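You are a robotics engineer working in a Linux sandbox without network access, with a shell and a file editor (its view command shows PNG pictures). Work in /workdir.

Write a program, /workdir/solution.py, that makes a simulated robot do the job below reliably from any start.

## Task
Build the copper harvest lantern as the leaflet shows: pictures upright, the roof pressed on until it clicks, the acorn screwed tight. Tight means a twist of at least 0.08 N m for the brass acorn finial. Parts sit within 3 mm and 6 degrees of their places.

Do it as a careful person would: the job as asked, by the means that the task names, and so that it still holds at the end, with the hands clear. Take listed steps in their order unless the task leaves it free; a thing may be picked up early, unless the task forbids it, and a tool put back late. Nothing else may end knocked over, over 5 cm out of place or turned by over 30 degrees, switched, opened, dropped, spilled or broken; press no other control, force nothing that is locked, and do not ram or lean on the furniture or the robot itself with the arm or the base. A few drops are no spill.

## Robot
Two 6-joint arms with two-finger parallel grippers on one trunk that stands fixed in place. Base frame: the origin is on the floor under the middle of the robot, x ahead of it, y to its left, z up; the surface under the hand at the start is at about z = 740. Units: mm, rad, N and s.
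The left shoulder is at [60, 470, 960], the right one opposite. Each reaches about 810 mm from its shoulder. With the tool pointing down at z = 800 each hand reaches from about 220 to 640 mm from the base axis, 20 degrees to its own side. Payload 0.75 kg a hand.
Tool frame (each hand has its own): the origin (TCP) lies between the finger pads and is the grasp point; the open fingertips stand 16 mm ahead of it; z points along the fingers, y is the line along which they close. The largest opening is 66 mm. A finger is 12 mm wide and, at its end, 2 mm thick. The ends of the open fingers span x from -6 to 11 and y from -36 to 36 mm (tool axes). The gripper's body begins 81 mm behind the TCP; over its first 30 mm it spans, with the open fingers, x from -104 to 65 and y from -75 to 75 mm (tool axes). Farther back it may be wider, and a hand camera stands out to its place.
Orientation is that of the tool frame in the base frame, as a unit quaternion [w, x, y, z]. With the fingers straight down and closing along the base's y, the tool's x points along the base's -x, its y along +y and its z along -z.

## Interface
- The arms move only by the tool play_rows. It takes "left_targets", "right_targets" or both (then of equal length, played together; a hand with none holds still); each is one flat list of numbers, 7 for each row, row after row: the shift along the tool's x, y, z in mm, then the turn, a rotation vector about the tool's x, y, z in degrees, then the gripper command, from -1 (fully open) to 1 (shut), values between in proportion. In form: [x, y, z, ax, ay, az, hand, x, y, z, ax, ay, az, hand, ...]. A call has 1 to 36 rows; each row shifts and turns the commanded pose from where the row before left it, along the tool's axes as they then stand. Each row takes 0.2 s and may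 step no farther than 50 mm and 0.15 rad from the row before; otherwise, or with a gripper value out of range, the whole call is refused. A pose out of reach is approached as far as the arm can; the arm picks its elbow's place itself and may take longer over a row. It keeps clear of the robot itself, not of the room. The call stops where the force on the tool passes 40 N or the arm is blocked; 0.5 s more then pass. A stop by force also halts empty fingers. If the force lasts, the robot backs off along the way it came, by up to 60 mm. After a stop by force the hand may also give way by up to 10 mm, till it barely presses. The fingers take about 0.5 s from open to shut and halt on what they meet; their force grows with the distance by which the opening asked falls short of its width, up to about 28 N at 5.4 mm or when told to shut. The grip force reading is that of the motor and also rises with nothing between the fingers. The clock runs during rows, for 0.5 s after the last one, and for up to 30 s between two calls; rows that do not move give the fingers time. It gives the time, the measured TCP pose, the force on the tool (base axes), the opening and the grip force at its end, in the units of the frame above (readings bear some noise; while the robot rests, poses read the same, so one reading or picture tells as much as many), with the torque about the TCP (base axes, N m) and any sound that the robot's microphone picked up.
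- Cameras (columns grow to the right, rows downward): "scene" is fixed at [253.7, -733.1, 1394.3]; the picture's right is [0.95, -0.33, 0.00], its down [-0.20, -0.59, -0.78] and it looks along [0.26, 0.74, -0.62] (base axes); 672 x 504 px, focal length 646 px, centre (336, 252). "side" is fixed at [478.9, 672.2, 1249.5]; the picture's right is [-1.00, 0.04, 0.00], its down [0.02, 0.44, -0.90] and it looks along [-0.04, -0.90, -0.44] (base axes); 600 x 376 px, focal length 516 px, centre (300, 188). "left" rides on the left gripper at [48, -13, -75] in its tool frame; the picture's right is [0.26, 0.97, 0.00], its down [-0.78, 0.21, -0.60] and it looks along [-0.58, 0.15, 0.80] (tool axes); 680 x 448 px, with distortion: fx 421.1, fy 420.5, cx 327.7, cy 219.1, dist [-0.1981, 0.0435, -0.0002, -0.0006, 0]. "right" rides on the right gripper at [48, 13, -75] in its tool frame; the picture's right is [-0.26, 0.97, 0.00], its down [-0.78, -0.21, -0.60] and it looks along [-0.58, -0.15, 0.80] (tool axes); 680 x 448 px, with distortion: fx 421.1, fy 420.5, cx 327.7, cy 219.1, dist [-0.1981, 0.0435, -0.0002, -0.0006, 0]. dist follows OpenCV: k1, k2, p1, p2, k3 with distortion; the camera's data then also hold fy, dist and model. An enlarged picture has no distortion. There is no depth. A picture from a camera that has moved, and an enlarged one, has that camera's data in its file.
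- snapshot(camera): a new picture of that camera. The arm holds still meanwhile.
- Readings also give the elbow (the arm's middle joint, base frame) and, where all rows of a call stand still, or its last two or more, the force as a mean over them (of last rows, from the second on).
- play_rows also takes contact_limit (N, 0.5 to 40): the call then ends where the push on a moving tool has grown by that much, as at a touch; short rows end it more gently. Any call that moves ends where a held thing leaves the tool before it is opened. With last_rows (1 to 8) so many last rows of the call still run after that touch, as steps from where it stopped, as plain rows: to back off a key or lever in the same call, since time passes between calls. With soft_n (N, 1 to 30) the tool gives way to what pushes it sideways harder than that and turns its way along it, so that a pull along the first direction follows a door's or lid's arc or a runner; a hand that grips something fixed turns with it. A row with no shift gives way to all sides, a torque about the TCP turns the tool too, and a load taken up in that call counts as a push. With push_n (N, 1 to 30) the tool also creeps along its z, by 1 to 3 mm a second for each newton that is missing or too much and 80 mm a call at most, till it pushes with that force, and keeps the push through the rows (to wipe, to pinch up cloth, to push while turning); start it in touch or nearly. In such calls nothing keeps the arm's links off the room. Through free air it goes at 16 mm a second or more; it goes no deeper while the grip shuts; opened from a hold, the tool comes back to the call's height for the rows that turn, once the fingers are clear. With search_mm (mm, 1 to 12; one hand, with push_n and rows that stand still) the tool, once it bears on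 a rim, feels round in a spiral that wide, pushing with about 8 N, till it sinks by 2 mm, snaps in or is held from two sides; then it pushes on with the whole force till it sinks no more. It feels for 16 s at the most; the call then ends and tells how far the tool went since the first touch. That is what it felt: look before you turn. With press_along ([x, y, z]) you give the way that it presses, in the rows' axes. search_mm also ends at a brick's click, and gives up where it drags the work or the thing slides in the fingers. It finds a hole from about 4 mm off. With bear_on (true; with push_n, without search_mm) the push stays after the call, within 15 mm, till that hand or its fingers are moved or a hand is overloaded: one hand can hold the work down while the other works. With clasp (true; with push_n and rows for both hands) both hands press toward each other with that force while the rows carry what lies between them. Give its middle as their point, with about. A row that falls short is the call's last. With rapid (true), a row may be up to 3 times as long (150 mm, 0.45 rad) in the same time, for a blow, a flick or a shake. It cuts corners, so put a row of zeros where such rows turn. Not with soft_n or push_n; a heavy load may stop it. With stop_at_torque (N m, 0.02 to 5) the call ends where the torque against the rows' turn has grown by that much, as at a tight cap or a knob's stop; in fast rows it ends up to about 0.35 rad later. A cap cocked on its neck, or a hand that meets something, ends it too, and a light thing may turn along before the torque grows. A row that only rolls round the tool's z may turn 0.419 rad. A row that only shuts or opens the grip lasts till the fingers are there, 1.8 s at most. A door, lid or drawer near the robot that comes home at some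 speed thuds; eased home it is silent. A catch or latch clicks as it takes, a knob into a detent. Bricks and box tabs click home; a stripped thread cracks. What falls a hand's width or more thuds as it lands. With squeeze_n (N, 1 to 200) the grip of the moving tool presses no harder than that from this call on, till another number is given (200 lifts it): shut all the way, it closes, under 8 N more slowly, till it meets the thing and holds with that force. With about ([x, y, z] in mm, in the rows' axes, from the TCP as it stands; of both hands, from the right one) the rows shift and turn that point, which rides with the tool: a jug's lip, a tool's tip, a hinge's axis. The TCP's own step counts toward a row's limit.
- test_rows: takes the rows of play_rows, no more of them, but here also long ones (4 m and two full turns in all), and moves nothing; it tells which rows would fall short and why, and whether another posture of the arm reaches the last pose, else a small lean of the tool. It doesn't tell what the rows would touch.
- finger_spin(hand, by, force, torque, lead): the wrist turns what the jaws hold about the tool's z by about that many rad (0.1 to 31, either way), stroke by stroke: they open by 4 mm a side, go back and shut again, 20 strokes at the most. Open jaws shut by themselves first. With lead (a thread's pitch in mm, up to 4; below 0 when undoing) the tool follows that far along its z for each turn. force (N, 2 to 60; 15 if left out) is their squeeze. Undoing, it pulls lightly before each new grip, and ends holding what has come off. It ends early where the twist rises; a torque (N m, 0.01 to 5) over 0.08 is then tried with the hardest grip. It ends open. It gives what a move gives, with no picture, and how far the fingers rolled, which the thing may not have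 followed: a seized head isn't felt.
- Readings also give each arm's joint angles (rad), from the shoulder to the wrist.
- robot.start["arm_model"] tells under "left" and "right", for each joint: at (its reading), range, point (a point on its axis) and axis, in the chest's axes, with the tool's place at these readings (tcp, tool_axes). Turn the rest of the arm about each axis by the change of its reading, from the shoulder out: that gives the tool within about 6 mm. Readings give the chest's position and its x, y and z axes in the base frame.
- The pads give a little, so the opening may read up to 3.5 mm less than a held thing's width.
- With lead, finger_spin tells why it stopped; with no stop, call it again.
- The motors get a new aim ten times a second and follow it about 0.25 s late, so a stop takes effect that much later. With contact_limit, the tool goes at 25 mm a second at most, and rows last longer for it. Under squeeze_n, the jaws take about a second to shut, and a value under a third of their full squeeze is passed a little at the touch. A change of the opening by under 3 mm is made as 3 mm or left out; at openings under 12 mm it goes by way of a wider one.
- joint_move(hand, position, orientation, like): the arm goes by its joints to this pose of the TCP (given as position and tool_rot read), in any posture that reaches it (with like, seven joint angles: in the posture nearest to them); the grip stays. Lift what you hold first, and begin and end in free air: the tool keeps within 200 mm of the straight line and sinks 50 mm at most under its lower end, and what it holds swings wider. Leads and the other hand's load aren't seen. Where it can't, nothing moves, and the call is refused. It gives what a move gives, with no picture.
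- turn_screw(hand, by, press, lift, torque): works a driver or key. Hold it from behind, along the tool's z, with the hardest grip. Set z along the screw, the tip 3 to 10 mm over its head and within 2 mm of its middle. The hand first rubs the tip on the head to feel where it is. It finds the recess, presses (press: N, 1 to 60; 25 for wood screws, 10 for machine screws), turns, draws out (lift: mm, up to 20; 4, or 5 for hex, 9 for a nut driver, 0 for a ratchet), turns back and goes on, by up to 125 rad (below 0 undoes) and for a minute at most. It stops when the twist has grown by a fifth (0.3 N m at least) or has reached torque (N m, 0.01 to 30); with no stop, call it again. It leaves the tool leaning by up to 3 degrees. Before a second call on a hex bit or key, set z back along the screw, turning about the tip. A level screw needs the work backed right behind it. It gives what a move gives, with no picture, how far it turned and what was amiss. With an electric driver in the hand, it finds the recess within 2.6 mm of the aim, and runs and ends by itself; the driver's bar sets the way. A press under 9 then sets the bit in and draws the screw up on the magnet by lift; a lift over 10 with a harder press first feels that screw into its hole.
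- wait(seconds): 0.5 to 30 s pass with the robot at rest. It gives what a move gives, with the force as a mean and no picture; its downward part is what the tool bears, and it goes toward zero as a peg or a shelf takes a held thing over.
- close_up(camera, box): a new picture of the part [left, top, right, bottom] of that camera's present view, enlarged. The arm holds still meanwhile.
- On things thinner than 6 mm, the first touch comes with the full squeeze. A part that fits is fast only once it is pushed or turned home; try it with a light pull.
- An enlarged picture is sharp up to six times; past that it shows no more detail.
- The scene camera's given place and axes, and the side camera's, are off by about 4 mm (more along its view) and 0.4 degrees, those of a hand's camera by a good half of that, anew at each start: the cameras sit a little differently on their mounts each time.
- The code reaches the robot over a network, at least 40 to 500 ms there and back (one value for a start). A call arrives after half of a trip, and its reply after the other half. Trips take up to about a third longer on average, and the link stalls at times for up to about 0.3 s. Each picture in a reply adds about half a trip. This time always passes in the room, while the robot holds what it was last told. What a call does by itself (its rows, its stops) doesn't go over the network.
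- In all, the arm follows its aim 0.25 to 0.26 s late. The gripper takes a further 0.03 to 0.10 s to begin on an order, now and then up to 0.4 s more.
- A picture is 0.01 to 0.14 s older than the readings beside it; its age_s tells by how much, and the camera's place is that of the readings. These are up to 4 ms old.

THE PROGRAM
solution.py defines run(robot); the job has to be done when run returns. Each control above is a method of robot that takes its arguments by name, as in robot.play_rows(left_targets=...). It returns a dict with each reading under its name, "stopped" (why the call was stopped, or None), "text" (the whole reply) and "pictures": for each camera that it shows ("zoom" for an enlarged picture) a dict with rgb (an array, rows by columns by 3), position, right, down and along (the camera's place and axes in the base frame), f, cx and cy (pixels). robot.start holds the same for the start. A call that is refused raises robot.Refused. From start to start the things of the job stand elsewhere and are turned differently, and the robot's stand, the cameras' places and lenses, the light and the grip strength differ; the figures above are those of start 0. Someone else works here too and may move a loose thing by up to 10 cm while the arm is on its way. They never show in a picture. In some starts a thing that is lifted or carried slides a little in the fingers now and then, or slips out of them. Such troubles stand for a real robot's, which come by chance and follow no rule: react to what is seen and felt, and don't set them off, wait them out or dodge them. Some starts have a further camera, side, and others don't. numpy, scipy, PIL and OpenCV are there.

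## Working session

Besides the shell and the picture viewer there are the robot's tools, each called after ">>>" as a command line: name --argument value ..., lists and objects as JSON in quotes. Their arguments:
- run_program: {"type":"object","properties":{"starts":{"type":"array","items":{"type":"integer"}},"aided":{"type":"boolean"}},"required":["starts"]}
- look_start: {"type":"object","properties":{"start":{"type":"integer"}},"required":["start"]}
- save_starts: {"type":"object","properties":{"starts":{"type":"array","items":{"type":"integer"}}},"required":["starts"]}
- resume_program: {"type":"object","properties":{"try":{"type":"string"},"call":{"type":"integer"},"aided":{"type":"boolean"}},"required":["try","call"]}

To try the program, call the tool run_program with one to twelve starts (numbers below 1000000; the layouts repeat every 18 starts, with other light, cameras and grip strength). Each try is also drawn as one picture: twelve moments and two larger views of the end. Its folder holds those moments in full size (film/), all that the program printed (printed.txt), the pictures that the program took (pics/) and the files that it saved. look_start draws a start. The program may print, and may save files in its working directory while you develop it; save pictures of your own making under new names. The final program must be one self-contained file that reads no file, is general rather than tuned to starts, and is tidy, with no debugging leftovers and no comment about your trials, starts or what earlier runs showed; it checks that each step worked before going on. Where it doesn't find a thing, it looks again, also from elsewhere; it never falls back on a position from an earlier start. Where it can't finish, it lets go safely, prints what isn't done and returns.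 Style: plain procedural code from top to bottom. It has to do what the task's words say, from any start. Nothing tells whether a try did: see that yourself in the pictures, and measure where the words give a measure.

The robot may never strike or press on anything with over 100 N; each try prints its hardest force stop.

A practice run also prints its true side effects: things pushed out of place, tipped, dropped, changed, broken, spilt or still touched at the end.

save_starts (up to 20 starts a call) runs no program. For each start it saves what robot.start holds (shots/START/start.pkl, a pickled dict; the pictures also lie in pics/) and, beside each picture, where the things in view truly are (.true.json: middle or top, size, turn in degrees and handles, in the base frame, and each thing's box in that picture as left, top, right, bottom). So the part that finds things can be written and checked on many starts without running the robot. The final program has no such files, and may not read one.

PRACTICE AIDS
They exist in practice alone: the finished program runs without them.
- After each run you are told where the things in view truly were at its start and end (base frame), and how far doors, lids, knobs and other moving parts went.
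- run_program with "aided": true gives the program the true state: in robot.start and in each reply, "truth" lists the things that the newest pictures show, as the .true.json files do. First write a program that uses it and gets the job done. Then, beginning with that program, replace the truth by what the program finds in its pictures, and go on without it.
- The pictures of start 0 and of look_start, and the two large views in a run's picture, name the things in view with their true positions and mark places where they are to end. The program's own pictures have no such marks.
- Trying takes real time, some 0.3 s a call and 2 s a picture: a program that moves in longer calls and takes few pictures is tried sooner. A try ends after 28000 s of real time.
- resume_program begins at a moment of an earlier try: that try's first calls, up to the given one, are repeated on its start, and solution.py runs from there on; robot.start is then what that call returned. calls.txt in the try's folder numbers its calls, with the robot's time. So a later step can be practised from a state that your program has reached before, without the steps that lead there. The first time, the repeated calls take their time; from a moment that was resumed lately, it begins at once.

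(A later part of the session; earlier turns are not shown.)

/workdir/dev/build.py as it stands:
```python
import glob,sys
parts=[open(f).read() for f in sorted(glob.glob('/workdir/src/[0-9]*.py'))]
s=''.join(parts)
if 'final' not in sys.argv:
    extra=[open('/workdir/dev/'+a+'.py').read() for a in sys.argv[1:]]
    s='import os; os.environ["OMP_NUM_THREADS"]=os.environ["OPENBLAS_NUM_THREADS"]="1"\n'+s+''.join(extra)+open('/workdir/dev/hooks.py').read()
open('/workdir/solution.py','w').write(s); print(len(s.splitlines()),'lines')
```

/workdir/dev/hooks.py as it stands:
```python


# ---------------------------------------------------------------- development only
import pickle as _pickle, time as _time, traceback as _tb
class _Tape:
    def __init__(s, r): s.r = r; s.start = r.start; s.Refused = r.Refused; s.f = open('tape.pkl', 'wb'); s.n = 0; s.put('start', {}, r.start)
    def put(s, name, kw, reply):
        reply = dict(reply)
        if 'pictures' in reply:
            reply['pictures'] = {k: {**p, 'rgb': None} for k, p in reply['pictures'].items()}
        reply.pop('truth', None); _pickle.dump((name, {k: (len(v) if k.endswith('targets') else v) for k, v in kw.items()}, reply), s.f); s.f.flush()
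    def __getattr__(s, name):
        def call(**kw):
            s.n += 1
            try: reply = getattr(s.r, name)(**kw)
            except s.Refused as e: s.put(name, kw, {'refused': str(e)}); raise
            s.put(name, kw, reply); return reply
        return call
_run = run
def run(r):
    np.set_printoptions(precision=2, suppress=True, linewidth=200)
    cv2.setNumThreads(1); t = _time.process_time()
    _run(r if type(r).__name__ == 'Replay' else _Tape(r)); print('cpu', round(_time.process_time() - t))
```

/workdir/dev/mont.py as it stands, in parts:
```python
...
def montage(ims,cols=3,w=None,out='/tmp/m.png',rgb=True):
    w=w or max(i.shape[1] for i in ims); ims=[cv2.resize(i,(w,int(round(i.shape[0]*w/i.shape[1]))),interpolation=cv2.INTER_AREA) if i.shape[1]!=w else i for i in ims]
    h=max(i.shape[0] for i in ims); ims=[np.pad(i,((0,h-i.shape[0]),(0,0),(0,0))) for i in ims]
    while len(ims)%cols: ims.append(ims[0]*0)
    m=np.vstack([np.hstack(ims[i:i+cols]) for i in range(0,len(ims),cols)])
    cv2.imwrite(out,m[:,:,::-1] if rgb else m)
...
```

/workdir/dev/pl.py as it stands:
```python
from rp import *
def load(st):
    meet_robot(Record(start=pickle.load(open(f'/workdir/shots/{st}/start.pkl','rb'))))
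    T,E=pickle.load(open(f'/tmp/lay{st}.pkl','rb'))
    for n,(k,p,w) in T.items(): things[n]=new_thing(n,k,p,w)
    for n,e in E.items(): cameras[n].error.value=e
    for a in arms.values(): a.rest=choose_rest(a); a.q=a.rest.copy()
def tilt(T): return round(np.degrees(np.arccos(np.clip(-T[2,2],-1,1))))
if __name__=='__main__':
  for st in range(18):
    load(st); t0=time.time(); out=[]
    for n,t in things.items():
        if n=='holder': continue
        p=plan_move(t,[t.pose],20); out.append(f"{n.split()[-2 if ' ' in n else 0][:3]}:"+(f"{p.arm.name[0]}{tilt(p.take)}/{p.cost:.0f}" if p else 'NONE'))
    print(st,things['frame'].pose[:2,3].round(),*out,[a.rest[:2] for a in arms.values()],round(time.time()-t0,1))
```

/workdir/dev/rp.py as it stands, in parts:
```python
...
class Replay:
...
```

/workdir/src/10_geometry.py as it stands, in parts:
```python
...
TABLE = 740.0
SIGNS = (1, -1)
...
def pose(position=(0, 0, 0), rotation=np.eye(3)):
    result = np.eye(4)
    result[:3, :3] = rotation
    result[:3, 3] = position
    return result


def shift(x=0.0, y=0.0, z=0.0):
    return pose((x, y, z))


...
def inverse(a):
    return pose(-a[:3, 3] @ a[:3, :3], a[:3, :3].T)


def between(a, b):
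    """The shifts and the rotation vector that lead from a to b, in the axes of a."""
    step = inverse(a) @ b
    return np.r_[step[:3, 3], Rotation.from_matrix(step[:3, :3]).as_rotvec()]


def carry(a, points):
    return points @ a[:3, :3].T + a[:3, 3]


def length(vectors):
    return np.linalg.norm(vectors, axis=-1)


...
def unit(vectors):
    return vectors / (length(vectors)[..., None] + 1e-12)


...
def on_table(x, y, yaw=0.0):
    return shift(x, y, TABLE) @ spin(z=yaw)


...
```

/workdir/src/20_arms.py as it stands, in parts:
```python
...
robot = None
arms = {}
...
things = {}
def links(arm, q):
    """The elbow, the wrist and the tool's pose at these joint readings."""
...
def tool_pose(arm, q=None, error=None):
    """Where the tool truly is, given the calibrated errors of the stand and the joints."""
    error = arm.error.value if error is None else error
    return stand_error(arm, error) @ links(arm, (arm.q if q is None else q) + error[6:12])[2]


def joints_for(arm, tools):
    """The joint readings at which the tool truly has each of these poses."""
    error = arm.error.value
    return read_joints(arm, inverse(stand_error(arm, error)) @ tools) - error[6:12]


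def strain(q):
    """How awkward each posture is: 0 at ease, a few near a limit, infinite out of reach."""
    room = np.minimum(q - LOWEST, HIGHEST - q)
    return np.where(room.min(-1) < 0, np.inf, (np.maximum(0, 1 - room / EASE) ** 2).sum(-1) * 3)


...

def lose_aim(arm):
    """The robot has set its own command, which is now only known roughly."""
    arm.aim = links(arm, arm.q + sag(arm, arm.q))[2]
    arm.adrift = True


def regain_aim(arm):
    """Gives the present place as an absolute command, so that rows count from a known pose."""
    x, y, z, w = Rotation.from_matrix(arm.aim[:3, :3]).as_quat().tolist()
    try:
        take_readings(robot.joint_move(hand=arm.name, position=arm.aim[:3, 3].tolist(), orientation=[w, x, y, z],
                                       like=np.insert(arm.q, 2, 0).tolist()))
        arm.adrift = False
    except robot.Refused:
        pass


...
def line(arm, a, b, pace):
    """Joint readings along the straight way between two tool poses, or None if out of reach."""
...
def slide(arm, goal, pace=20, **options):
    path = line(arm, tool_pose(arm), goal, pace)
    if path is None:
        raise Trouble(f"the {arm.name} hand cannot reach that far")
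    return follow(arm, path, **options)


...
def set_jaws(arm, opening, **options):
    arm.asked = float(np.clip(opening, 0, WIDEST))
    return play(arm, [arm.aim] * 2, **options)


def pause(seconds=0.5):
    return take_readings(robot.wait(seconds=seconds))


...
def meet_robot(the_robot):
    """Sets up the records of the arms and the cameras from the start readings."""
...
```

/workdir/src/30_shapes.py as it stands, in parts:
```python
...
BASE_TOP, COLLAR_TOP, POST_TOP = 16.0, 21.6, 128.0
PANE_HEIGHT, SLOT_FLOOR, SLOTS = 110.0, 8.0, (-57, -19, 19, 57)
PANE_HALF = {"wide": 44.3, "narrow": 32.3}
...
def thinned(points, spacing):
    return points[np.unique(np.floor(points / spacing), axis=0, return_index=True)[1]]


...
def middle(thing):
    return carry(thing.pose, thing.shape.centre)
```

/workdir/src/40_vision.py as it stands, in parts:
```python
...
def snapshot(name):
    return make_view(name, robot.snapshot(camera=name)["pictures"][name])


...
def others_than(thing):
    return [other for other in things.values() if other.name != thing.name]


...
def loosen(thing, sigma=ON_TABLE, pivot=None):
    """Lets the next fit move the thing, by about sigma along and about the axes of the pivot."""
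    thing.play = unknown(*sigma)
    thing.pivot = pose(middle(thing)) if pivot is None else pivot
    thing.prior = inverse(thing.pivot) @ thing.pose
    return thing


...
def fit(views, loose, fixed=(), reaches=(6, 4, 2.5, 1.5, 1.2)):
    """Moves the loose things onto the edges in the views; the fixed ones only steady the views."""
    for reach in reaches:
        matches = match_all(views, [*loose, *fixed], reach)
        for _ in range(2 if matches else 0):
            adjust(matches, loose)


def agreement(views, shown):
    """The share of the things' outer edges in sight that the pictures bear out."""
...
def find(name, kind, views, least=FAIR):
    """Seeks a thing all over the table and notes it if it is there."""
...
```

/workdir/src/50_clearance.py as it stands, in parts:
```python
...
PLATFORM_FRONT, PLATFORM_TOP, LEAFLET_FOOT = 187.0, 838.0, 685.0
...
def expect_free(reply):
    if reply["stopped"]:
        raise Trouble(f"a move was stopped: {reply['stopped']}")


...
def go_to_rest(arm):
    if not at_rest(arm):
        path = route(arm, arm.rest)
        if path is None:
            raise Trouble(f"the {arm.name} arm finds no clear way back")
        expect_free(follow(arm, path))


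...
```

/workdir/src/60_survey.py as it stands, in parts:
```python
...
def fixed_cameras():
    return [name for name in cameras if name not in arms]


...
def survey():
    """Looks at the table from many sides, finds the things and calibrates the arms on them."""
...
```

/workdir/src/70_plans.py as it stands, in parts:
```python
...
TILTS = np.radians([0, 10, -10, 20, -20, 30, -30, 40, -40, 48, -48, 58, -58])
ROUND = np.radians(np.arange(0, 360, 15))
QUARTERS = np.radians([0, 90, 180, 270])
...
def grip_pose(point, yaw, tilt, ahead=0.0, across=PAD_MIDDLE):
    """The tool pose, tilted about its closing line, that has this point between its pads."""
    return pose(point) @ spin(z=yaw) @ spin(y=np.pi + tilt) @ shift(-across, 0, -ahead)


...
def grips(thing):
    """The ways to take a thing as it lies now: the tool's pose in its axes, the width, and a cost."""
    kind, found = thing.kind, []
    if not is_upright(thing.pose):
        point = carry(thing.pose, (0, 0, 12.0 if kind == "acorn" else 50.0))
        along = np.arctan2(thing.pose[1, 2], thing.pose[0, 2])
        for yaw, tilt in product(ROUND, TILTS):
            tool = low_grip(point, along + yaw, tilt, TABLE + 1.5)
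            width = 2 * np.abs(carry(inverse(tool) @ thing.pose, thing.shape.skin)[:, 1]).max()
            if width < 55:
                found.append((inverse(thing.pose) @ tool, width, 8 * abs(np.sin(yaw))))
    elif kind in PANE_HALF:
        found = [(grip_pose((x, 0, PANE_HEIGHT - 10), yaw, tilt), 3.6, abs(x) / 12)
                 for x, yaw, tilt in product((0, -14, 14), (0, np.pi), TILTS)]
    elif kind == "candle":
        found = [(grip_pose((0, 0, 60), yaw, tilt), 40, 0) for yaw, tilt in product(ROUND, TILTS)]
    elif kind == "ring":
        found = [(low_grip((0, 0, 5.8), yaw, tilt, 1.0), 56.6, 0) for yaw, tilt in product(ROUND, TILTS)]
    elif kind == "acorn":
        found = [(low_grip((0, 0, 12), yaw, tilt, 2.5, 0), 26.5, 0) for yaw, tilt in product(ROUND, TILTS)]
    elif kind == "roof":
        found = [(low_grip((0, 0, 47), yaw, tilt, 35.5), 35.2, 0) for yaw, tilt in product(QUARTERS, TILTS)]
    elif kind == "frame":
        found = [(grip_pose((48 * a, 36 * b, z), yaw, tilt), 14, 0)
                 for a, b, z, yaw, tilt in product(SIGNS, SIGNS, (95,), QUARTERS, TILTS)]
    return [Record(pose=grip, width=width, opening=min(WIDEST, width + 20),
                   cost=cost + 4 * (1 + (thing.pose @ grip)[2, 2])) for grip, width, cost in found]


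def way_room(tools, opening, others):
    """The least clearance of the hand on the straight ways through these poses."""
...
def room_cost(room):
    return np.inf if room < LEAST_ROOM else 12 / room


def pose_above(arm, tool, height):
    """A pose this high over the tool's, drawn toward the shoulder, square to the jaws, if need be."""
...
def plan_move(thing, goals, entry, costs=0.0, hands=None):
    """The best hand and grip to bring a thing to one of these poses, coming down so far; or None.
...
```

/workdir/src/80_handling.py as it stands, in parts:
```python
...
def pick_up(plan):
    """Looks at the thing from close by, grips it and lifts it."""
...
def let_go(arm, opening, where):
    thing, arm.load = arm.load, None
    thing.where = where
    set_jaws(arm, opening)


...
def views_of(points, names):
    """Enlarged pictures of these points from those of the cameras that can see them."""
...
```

View /tmp/m.png

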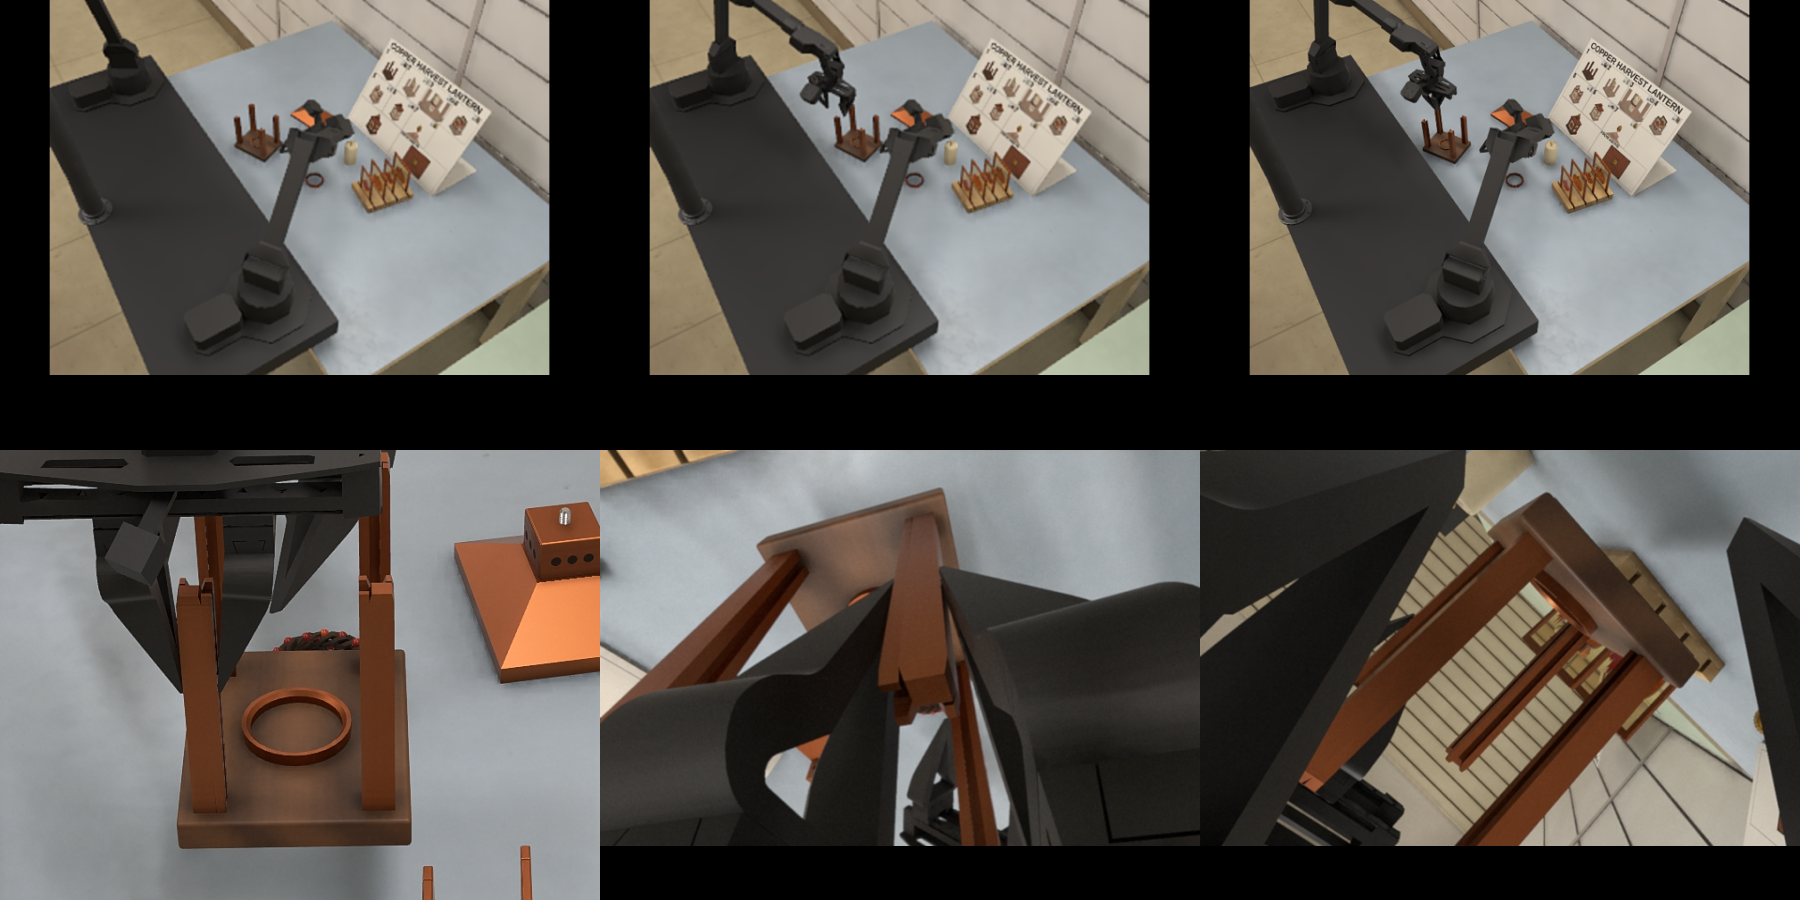

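```bash
cd /workdir; python3 - <<'E'
s=open('dev/hooks.py').read()
s=s.replace("_run = run\n","""_run = run
import builtins as _b
_log = open('log.txt', 'a') if not os.environ.get('NOLOG') else None
def print(*a):
    a = [round(float(x), 2) if isinstance(x, (float, np.floating)) else x for x in a]
    _b.print(f"[{getattr(robot, 'n', 0)}]", *a, file=_log, flush=True)
""")
s=s.replace("""    _run(r if type(r).__name__ == 'Replay' else _Tape(r)); print('cpu', round(_time.process_time() - t))""","""    try: _run(r if type(r).__name__ == 'Replay' else _Tape(r))
    except Exception as e: print(_tb.format_exc()); _b.print('CRASH', repr(e)[:150])
    print('cpu', round(_time.process_time() - t))""")
open('dev/hooks.py','w').write(s)
s=open('src/20_arms.py').read()
a=s.index('def lose_aim'); b=s.index('def regain_aim')
s=s[:a]+'''def lose_aim(arm):
    """The robot has set its command to where the tool was measured, which is only known roughly."""
    arm.aim, arm.adrift = links(arm, arm.q)[2], True


'''+s[b:]
open('src/20_arms.py','w').write(s)
E
cat > dev/x_frame.py <<'E'
def run(r):
    meet_robot(r); survey()
    for k in range(4):
        f=things['frame']; home=f.pose
        plan=plan_move(f,[f.pose],40); arm=plan.arm
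        if k>=2:
            plan.grip.pose=shift(z=-22)@plan.grip.pose; plan.take=f.pose@plan.grip.pose
        print(arm.name,plan.cost,plan.grip.pose[:3,3],plan.grip.pose[:3,1])
        try:
            pick_up(plan)
            print('force',pause(1)['text'].split('\n')[4+9*(arm.name=='right')], robot.wait(seconds=.5)[arm.name+'_grip_force'])
            def meas():
                views=views_of(carry(f.pose,f.shape.skin[::40]),[arm.name]+fixed_cameras()); b=f.pose
                fit(views,[loosen(f,([4]*3,[.1]*3),tool_pose(arm))],reaches=(14,10,7,5,3,2,1.2))
                print('in hand',between(b,f.pose)*[1,1,1,57,57,57],np.array([agreement([v],[f]) for v in views]))
                f.held=inverse(tool_pose(arm))@f.pose
            meas()
            for d in (30,-30,0): expect_free(slide(arm,shift(y=d)@plan.above,40))
            meas()
            slide(arm,shift(z=10)@plan.take); slide(arm,shift(z=-2)@plan.take,5)
            let_go(arm,34,'table'); f.pose=home; slide(arm,plan.above)
        except Trouble as e:
            print('TROUBLE',e); arm.load=None; set_jaws(arm,66); slide(arm,shift(z=40)@tool_pose(arm)); del things['frame']
            go_to_rest(arm); print(find('frame','frame',[snapshot(n) for n in fixed_cameras()]))
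    go_to_rest(arm)
E
python3 dev/build.py x_frame
```

```text
1375 lines
```

>>> run_program --starts '[3,5,6,10]'

```text
start 3: the program ran to its end; ended at 259 s after 143 calls; force stops 1, the hardest at 50 N; side effects: none; picture: runs/015_start3/film.png
truly, at the start (base frame, mm): copper lantern frame middle [329.0, 78.0, 804.0], turned 114.0 degrees; slim flameless candle middle [545.0, -132.0, 787.0], turned 30.0 degrees; red berry ring middle [403.0, -146.0, 746.0], turned -143.0 degrees; wide pumpkin pane middle [606.0, -299.0, 803.0], turned -99.0 degrees; wide pumpkin pane middle [531.0, -288.0, 803.0], turned -99.0 degrees; narrow leaf pane middle [568.0, -293.0, 803.0], turned -99.0 degrees; narrow leaf pane middle [493.0, -282.0, 803.0], turned -99.0 degrees; copper lantern roof middle [556.0, 107.0, 772.0], turned -75.0 degrees; brass acorn finial middle [464.0, -45.0, 752.0], turned -86.0 degrees
truly, at the end (base frame, mm): copper lantern frame middle [313.0, 67.0, 804.0], turned 111.0 degrees; slim flameless candle middle [545.0, -132.0, 787.0], turned 30.0 degrees; red berry ring middle [403.0, -146.0, 746.0], turned -143.0 degrees; wide pumpkin pane middle [606.0, -299.0, 803.0], turned -99.0 degrees; wide pumpkin pane middle [531.0, -288.0, 803.0], turned -99.0 degrees; narrow leaf pane middle [568.0, -293.0, 803.0], turned -99.0 degrees; narrow leaf pane middle [493.0, -282.0, 803.0], turned -99.0 degrees; copper lantern roof middle [556.0, 107.0, 772.0], turned -75.0 degrees; brass acorn finial middle [464.0, -45.0, 752.0], turned -86.0 degrees

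start 5: the program ran to its end; ended at 282 s after 120 calls; force stops 0; side effects: none; picture: runs/015_start5/film.png
truly, at the start (base frame, mm): copper lantern frame middle [407.0, 41.0, 804.0], turned -132.0 degrees; slim flameless candle middle [601.0, -100.0, 787.0], turned 83.0 degrees; red berry ring middle [374.0, 259.0, 746.0], turned -169.0 degrees; wide pumpkin pane middle [448.0, -189.0, 803.0], turned -115.0 degrees; wide pumpkin pane middle [379.0, -157.0, 803.0], turned -115.0 degrees; narrow leaf pane middle [413.0, -173.0, 803.0], turned -115.0 degrees; narrow leaf pane middle [344.0, -141.0, 803.0], turned -115.0 degrees; copper lantern roof middle [608.0, 277.0, 772.0], turned 67.0 degrees; brass acorn finial middle [576.0, 42.0, 752.0], turned -139.0 degrees; pane holder middle [398.0, -166.0, 752.0], turned -115.0 degrees
truly, at the end (base frame, mm): copper lantern frame middle [410.0, 42.0, 804.0], turned -131.0 degrees; slim flameless candle middle [601.0, -100.0, 787.0], turned 83.0 degrees; red berry ring middle [374.0, 259.0, 746.0], turned -169.0 degrees; wide pumpkin pane middle [448.0, -189.0, 803.0], turned -115.0 degrees; wide pumpkin pane middle [379.0, -157.0, 803.0], turned -115.0 degrees; narrow leaf pane middle [413.0, -173.0, 803.0], turned -115.0 degrees; narrow leaf pane middle [344.0, -141.0, 803.0], turned -115.0 degrees; copper lantern roof middle [608.0, 277.0, 772.0], turned 67.0 degrees; brass acorn finial middle [576.0, 42.0, 752.0], turned -139.0 degrees

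start 6: the program ran to its end; ended at 303 s after 146 calls; force stops 0; side effects: none; picture: runs/015_start6/film.png
truly, at the start (base frame, mm): copper lantern frame middle [501.0, 47.0, 804.0], turned -84.0 degrees; slim flameless candle middle [566.0, -207.0, 787.0], turned 51.0 degrees; red berry ring middle [495.0, 190.0, 746.0], turned -21.0 degrees; wide pumpkin pane middle [457.0, -183.0, 803.0], turned -77.0 degrees; wide pumpkin pane middle [383.0, -200.0, 803.0], turned -77.0 degrees; narrow leaf pane middle [420.0, -192.0, 803.0], turned -77.0 degrees; narrow leaf pane middle [346.0, -209.0, 803.0], turned -77.0 degrees; copper lantern roof middle [360.0, 67.0, 772.0], turned 82.0 degrees; brass acorn finial middle [430.0, -75.0, 752.0], turned -124.0 degrees; pane holder middle [403.0, -196.0, 752.0], turned -77.0 degrees
truly, at the end (base frame, mm): copper lantern frame middle [501.0, 44.0, 804.0], turned -84.0 degrees; slim flameless candle middle [566.0, -207.0, 787.0], turned 51.0 degrees; red berry ring middle [495.0, 190.0, 746.0], turned -21.0 degrees; wide pumpkin pane middle [457.0, -183.0, 803.0], turned -77.0 degrees; wide pumpkin pane middle [383.0, -200.0, 803.0], turned -77.0 degrees; narrow leaf pane middle [420.0, -192.0, 803.0], turned -77.0 degrees; narrow leaf pane middle [346.0, -209.0, 803.0], turned -77.0 degrees; copper lantern roof middle [360.0, 67.0, 772.0], turned 82.0 degrees; brass acorn finial middle [430.0, -75.0, 752.0], turned -124.0 degrees

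start 10: the program ran to its end; ended at 284 s after 143 calls; force stops 0; side effects: none; picture: runs/015_start10/film.png
truly, at the start (base frame, mm): copper lantern frame middle [550.0, -1.0, 804.0], turned -77.0 degrees; slim flameless candle middle [424.0, 32.0, 787.0], turned 144.0 degrees; red berry ring middle [435.0, 136.0, 746.0], turned -27.0 degrees; wide pumpkin pane middle [481.0, -189.0, 803.0], turned -75.0 degrees; wide pumpkin pane middle [407.0, -209.0, 803.0], turned -75.0 degrees; narrow leaf pane middle [444.0, -199.0, 803.0], turned -75.0 degrees; narrow leaf pane middle [371.0, -219.0, 803.0], turned -75.0 degrees; copper lantern roof middle [504.0, 331.0, 772.0], turned -144.0 degrees; brass acorn finial middle [358.0, -66.0, 752.0], turned -127.0 degrees; pane holder middle [428.0, -203.0, 752.0], turned -75.0 degrees
truly, at the end (base frame, mm): copper lantern frame middle [547.0, -1.0, 804.0], turned -78.0 degrees; slim flameless candle middle [424.0, 32.0, 787.0], turned 144.0 degrees; red berry ring middle [435.0, 136.0, 746.0], turned -27.0 degrees; wide pumpkin pane middle [481.0, -189.0, 803.0], turned -75.0 degrees; wide pumpkin pane middle [407.0, -209.0, 803.0], turned -75.0 degrees; narrow leaf pane middle [444.0, -199.0, 803.0], turned -75.0 degrees; narrow leaf pane middle [371.0, -219.0, 803.0], turned -75.0 degrees; copper lantern roof middle [504.0, 331.0, 772.0], turned -144.0 degrees; brass acorn finial middle [358.0, -66.0, 752.0], turned -127.0 degrees
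```

```bash
cd /workdir; grep -v -E "look|take miss|width" runs/015*/log.txt | cut -c10-150; ls runs/015_start3
```

```text
start10/log.txt:[32] right 1.92 [-48.    38.17  93.75] [-1.  0.  0.]
start10/log.txt:[49] force right_mean force: [4.11, 4.21, -4.96] 32.8
start10/log.txt:[51] in hand [-1.37  0.61 -0.35  0.68  0.7  -0.67] [0.92 0.94]
start10/log.txt:[56] in hand [ 0.    3.01 -1.4   2.13  0.06  0.05] [0.92 0.93]
start10/log.txt:[60] right 1.92 [-48.    38.17  93.75] [-1.  0.  0.]
start10/log.txt:[79] force right_mean force: [7.08, 7.37, -3.29] 33.5
start10/log.txt:[81] in hand [-1.37  1.37 -0.75  1.14  0.76 -0.46] [0.9  0.93]
start10/log.txt:[86] in hand [ 0.04  1.85 -0.73  1.34  0.02 -0.13] [0.91 0.95]
start10/log.txt:[90] right 1.92 [-48.    38.17  71.75] [-1.  0.  0.]
start10/log.txt:[105] force right_mean force: [1.11, 1.35, -4.96] 32.8
start10/log.txt:[107] in hand [ 0.2   0.33  1.12 -0.04 -0.11  0.13] [0.89 0.93]
start10/log.txt:[112] in hand [-0.15  0.98 -0.19  0.15  0.24  0.23] [0.92 0.93]
start10/log.txt:[116] right 1.92 [-48.    38.17  71.75] [-1.  0.  0.]
start10/log.txt:[130] force right_mean force: [7.36, 7.37, -3.89] 33.3
start10/log.txt:[132] in hand [-1.08  4.78 -2.42  5.26  0.53 -0.7 ] [0.92 0.94]
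start10/log.txt:[137] in hand [ 0.76 -0.65  0.21  0.12  0.11  0.16] [0.92 0.93]
start10/log.txt:[143] cpu 20
start3/log.txt:[33] left 0.6 [48.  38.5 95. ] [-1.  0.  0.]
start3/log.txt:[44] force left_mean force: [-0.6, -0.02, -5.78] 33.2
start3/log.txt:[47] in hand [ 0.19  1.3  -0.12  0.32 -0.36 -0.24] [0.86 0.92 0.94]
start3/log.txt:[53] in hand [ 0.59 -0.15 -0.23  0.23 -0.07  0.14] [0.88 0.93 0.92]
start3/log.txt:[57] left 0.6 [48.  38.5 95. ] [-1.  0.  0.]
start3/log.txt:[72] force left_mean force: [0.25, -0.16, -4.98] 33.0
start3/log.txt:[75] in hand [ 0.5   0.94 -0.44  0.25 -0.38 -0.13] [0.87 0.92 0.95]
start3/log.txt:[81] in hand [ 0.26 -0.27  0.12  0.03 -0.15  0.04] [0.88 0.9  0.94]
start3/log.txt:[85] left 0.6 [48.  38.5 73. ] [-1.  0.  0.]
start3/log.txt:[101] force left_mean force: [0.75, -0.24, -4.75] 32.7
start3/log.txt:[104] in hand [ 0.31  1.16 -0.45  0.24 -0.47 -0.34] [0.87 0.94 0.93]
start3/log.txt:[110] in hand [-0.08  8.67 -4.56  8.09  0.11  0.31] [0.84 0.95 0.92]
start3/log.txt:[114] left 0.6 [48.  38.5 73. ] [-1.  0.  0.]
start3/log.txt:[129] force left_mean force: [-0.44, 0.42, -4.8] 32.8
start3/log.txt:[132] in hand [ 0.9   2.11 -2.46 -1.16 -1.19 -0.72] [0.26 0.23 0.24]
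start3/log.txt:[138] in hand [-1.41  5.61 -5.48  4.68  1.39 -0.22] [0.31 0.19 0.15]
start3/log.txt:[143] cpu 25
start5/log.txt:[33] left 0.6 [50.5 36.  95. ] [0. 1. 0.]
start5/log.txt:[44] force left_mean force: [6.7, -6.56, -3.49] 31.0
start5/log.txt:[45] in hand [ 2.19  0.42 -0.71  0.33 -1.65  0.29] [0.93]
start5/log.txt:[49] in hand [ 0.1  -0.04  0.35  0.1  -0.16  0.05] [0.94]
start5/log.txt:[53] left 0.6 [50.5 36.  95. ] [0. 1. 0.]
start5/log.txt:[64] force left_mean force: [7.74, -8.04, -4.01] 31.3
start5/log.txt:[65] in hand [ 3.98  0.45 -1.75  0.41 -2.78  0.39] [0.93]
start5/log.txt:[69] in hand [-0.11 -0.02 -0.05  0.04 -0.17 -0.05] [0.94]
start5/log.txt:[73] left 0.6 [50.5 36.  73. ] [0. 1. 0.]
start5/log.txt:[86] force left_mean force: [4.28, -4.6, -3.65] 30.7
start5/log.txt:[87] in hand [ 5.51  0.13 -3.17  0.38 -4.59  0.23] [0.92]
start5/log.txt:[91] in hand [-0.01  0.05  0.18 -0.03 -0.15  0.  ] [0.91]
start5/log.txt:[95] left 0.6 [50.5 36.  73. ] [0. 1. 0.]
start5/log.txt:[110] force left_mean force: [4.33, -4.13, -4.75] 31.0
start5/log.txt:[111] in hand [ 2.59  0.21 -1.08  0.31 -2.07  0.28] [0.93]
start5/log.txt:[115] in hand [-0.14 -0.37  0.31  0.01 -0.19  0.01] [0.92]
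start5/log.txt:[120] cpu 16
start6/log.txt:[33] left 0.72 [48.   38.46 94.57] [-1.  0.  0.]
start6/log.txt:[48] force left_mean force: [-1.63, 1.97, -5.93] 31.8
start6/log.txt:[51] in hand [-0.07 -0.03  0.12  0.06 -0.35 -0.23] [0.68 0.93 0.95]
start6/log.txt:[57] in hand [-0.04  0.43 -0.36  0.17 -0.07 -0.1 ] [0.7  0.92 0.92]
start6/log.txt:[61] left 0.72 [48.   38.46 94.57] [-1.  0.  0.]
start6/log.txt:[76] force left_mean force: [2.97, -2.55, -4.74] 32.0
start6/log.txt:[79] in hand [-0.08  0.1   0.47 -0.01 -0.18 -0.34] [0.7  0.93 0.92]
start6/log.txt:[85] in hand [ 0.08  0.02 -0.47  0.17 -0.12  0.07] [0.71 0.93 0.91]
start6/log.txt:[89] left 0.72 [48.   38.46 72.57] [-1.  0.  0.]
start6/log.txt:[103] force left_mean force: [7.96, -8.33, -3.22] 32.1
start6/log.txt:[106] in hand [ 0.25  0.04 -0.43  0.24 -0.36 -0.17] [0.68 0.9  0.89]
start6/log.txt:[112] in hand [-0.21  0.25 -0.37  0.03 -0.13 -0.13] [0.69 0.91 0.91]
start6/log.txt:[116] left 0.72 [48.   38.46 72.57] [-1.  0.  0.]
start6/log.txt:[132] force left_mean force: [3.44, -3.57, -4.73] 32.4
start6/log.txt:[135] in hand [-0.19  0.7  -0.19  0.55 -0.31 -0.33] [0.66 0.91 0.9 ]
start6/log.txt:[141] in hand [-0.04  0.44 -0.07  0.06 -0.13 -0.09] [0.63 0.91 0.93]
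start6/log.txt:[146] cpu 20
calls.txt
film
film.png
log.txt
pics
printed.txt
solution.py
tape.pkl
```

```bash
cd /workdir
python3 - <<'E'
s=open('src/70_plans.py').read()
s=s.replace('''    elif kind in PANE_HALF:
        found = [(grip_pose((x, 0, PANE_HEIGHT - 10), yaw, tilt), 3.6, abs(x) / 12)
                 for x, yaw, tilt in product((0, -14, 14), (0, np.pi), TILTS)]''','''    elif kind in PANE_HALF:
        found = [(grip_pose((x, 0, PANE_HEIGHT - 10), yaw, tilt), 3.6, abs(x) / 12 + 6 * tilt ** 2)
                 for x, yaw, tilt in product((0, -14, 14), (0, np.pi), TILTS[:7])]''')
s=s.replace('''        found = [(grip_pose((48 * a, 36 * b, z), yaw, tilt), 14, 0)
                 for a, b, z, yaw, tilt in product(SIGNS, SIGNS, (95,), QUARTERS, TILTS)]''','''        found = [(grip_pose((48 * a, 36 * b, 90), yaw, tilt), 14, 0)
                 for a, b, yaw, tilt in product(SIGNS, SIGNS, QUARTERS, TILTS[:9])]''')
s+='''def plan_drag(handle, shifts, others):
    """The best hand and grip to slide a thing along the table by each of these shifts in turn."""
    best = Record(cost=np.inf)
    for arm, grip in product(arms.values(), grips(handle)):
        take = handle.pose @ grip.pose
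        tools = [pose(step) @ take for step in np.r_[[(0, 0, 0)], shifts]]
        (above, first), (leave, last) = pose_above(arm, take, 60), pose_above(arm, tools[-1], 60)
        cost = grip.cost + first + last + strain(joints_for(arm, np.array(tools))).max()
        if cost < best.cost and all(line(arm, a, b, 40) for a, b in zip(tools, tools[1:])):
            cost += room_cost(way_room([take, above], grip.opening, others_than(handle)))
            cost += room_cost(way_room(tools + [leave], grip.opening, others))
            if cost < best.cost:
                best = Record(thing=handle, arm=arm, grip=grip, take=take, above=above, leave=leave, cost=cost)
    return best if np.isfinite(best.cost) else None


# ---------------------------------------------------------------- planning the use of the table

SPOTS = np.stack(np.meshgrid(np.arange(200.0, 700, 10), np.arange(-450.0, 560, 10), indexing="ij"), -1)


def footprint(thing):
    return thinned(carry(thing.pose, thing.shape.skin)[:, :2], 8)


def footprint_gaps(thing, points):
    """For each spot, how near these points would be to a thing that is slid there."""
    local = (points - SPOTS[:, :, None]) @ thing.pose[:2, :2]
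    return length(np.maximum(np.abs(local) - thing.shape.high[:2], 0)).min(-1)


def upright_strain(arm, height, farther=0.0):
    """For each spot, the strain of a hand that points down at this height, a bit farther out."""
    away = unit(SPOTS - arm.shoulder[:2])
    tools = np.zeros((*SPOTS.shape[:2], 4, 4))
    tools[..., :2, 0], tools[..., :2, 1] = -away, away[..., ::-1] * (-1, 1)
    tools[..., :2, 3], tools[..., 2, 2:], tools[..., 3, 3] = SPOTS + farther * away, (-1, TABLE + height), 1
    return strain(joints_for(arm, tools))


def plan_way(thing, spot_costs, fixed, movable):
    """The best spot to slide a thing to, by at most two straight legs.

    Gives the cost, the legs' ends and those movable things that are in the way.
    """
    start, reach = thing.pose[:2, 3], np.abs(thing.pose[0, :2]) @ thing.shape.high[:2]
    furniture = np.minimum(SPOTS[..., 0] - PLATFORM_FRONT, LEAFLET_FOOT - SPOTS[..., 0]) - reach
    gaps = np.dstack([np.min([furniture] + [footprint_gaps(thing, footprint(other)) for other in fixed], axis=0)]
                     + [footprint_gaps(thing, footprint(other)) for other in movable])

    def gaps_at(points):
        cells = np.clip(np.rint((points - SPOTS[0, 0]) / 10).astype(int), 0, np.array(SPOTS.shape[:2]) - 1)
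        return gaps[cells[..., 0], cells[..., 1]]

    order = np.argsort(spot_costs, axis=None)[:600:2]
    ends, turns = SPOTS.reshape(-1, 2)[order], np.r_[[start], SPOTS[::4, ::4].reshape(-1, 2)]
    least = np.clip(gaps_at(start) - 4, 1, 16)
    first = (gaps_at(np.linspace(start, turns, 40)) < least).any(0)
    turns, first = turns[~first[:, 0]], first[~first[:, 0]]
    touched = first[:, None] | (gaps_at(np.linspace(turns[:, None], ends[None], 40)) < least).any(0)
    costs = (spot_costs.ravel()[order] + (length(turns - start)[:, None] + length(turns[:, None] - ends)) / 150
             + 0.3 * (length(turns - start) > 0)[:, None] + 4 * touched[..., 1:].sum(-1))
    costs[touched[..., 0]] = np.inf
    if not np.isfinite(costs).any():
        return np.inf, [], []
    i, k = np.unravel_index(costs.argmin(), costs.shape)
    return costs[i, k], [turns[i], ends[k]], [other for other, hit in zip(movable, touched[i, k, 1:]) if hit]


def loose_things():
    return [thing for thing in things.values() if thing.where == "table" and thing.kind not in ("frame", "holder")]


def work_spot_costs():
    """For each spot, how awkward it would be to build the lantern there."""
    frame, holder = things["frame"], things["holder"]
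    hand = min(arms.values(), key=lambda arm: length(arm.shoulder - middle(holder)))
    costs = upright_strain(hand, POST_TOP + PANE_HEIGHT, 40)
    costs += np.maximum(0, length(SPOTS - hand.other.shoulder[:2]) - 540) / 40 + np.maximum(0, 285 - SPOTS[..., 0]) / 15
    for other in loose_things() + [holder]:
        costs += np.maximum(0, 70 - footprint_gaps(frame, footprint(other))) / (12 if other is holder else 25)
    return costs


def handy_places(thing, keep_free=()):
    """Free poses on the table from which a hand, pointing down, can take a thing to the lantern."""
    frame = things["frame"]
    cell = tuple(np.rint((frame.pose[:2, 3] - SPOTS[0, 0]) / 10).astype(int))
    costs = np.min([upright_strain(arm, 90) + min(6, upright_strain(arm, 205)[cell]) for arm in arms.values()], axis=0)
    costs += np.maximum(0, 300 - SPOTS[..., 0]) / 10 + length(SPOTS - middle(thing)[:2]) / 250
    crowd = [(footprint(other), 120 if other.shape.high[2] > 60 else 60) for other in others_than(thing)]
    for points, wanted in crowd + [(points, 120) for points in keep_free]:
        gap = length(points - SPOTS[:, :, None]).min(-1) - max(thing.shape.high[:2]) * 1.2
        costs += np.where(gap < 12, np.inf, np.maximum(0, wanted - 20 - gap) / 20)
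    spots, costs = SPOTS[::3, ::3].reshape(-1, 2), costs[::3, ::3].ravel()
    best = [k for k in np.argsort(costs)[:40] if costs[k] < np.inf]
    return [on_table(*spots[k], yaw) for k in best for yaw in ROUND], np.repeat(costs[best], len(ROUND))


'''
open('src/70_plans.py','w').write(s)
E
cd dev; cat > pl2.py <<'E'
from pl import *
def pic(st,extra):
    im=np.full((330,560,3),255,np.uint8); px=lambda p:(int(280-p[1]*.5),int(330-(p[0]-150)*.5))
    for t in things.values():
        for p in footprint(t): cv2.circle(im,px(p),2,{'frame':(200,0,0),'roof':(255,140,0),'holder':(0,160,0),'candle':(0,0,200),'ring':(200,0,200),'acorn':(180,180,0)}.get(t.kind,(0,0,0)),-1)
    f=things['frame']; pts=[f.pose[:2,3]]+extra
    for a,b in zip(pts,pts[1:]): cv2.line(im,px(a),px(b),(0,0,0),1)
    cv2.polylines(im,[np.array([px(pts[-1]+f.pose[:2,:2]@[i*62,j*50]) for i,j in((1,1),(1,-1),(-1,-1),(-1,1))])],True,(200,0,0),1)
    cv2.putText(im,str(st),(5,25),0,.8,(0,0,0),2); cv2.rectangle(im,(0,0),(559,329),(0,0,0),1); return im
ims=[]
for st in range(18):
    load(st); t0=time.time(); f=things['frame']; C=work_spot_costs()
    cost,way,block=plan_way(f,C,[things['holder']],loose_things())
    p=plan_drag(f,[np.r_[w-f.pose[:2,3],0] for w in way],[t for t in others_than(f) if t not in block] if 0 else [t for t in others_than(f) if not any(t is b for b in block)])
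    cell=tuple(np.rint((f.pose[:2,3]-SPOTS[0,0])/10).astype(int))
    print(st,'stay %.1f cost %.1f'%(C[cell],cost),np.array(way).round().tolist(),[b.name for b in block],p and (p.arm.name,tilt(p.take),round(p.cost,1)),round(time.time()-t0,1))
    ims.append(pic(st,way))
montage(ims,3)
E
python3 pl2.py
```

```text
0 stay inf cost 1.7 [[427.0, -62.0], [290.0, -30.0]] [] ('right', 0, np.float64(0.6)) 1.3
1 stay inf cost 2.7 [[455.0, 53.0], [290.0, -70.0]] [] ('left', 0, np.float64(0.6)) 1.0
2 stay inf cost 12.7 [[320.0, 30.0], [280.0, -30.0]] ['ring'] ('left', 10, np.float64(0.7)) 0.8
3 stay inf cost 1.6 [[333.0, 81.0], [280.0, -30.0]] [] ('left', 0, np.float64(0.6)) 1.3
4 stay inf cost 7.4 [[400.0, -130.0], [290.0, -60.0]] ['candle'] ('right', 10, np.float64(1.4)) 0.6
5 stay inf cost 4.8 [[403.0, 39.0], [290.0, -10.0]] [] ('left', 0, np.float64(0.6)) 1.2
6 stay inf cost 9.6 [[360.0, 30.0], [280.0, -30.0]] ['roof'] ('left', 0, np.float64(0.8)) 1.0
7 stay inf cost 4.3 [[328.0, 148.0], [280.0, -30.0]] [] ('left', 0, np.float64(0.6)) 1.2Traceback (most recent call last):
  File "/workdir/dev/pl2.py", line 14, in <module>
    p=plan_drag(f,[np.r_[w-f.pose[:2,3],0] for w in way],[t for t in others_than(f) if t not in block] if 0 else [t for t in others_than(f) if not any(t is b for b in block)])
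  File "/workdir/src/70_plans.py", line 116, in plan_drag
    tools = [pose(step) @ take for step in np.r_[[(0, 0, 0)], shifts]]
                                           ~~~~~^^^^^^^^^^^^^^^^^^^^^
    res = self.concatenate(tuple(objs), axis=axis)
ValueError: all the input arrays must have same number of dimensions, but the array at index 0 has 2 dimension(s) and the array at index 1 has 1 dimension(s)
```

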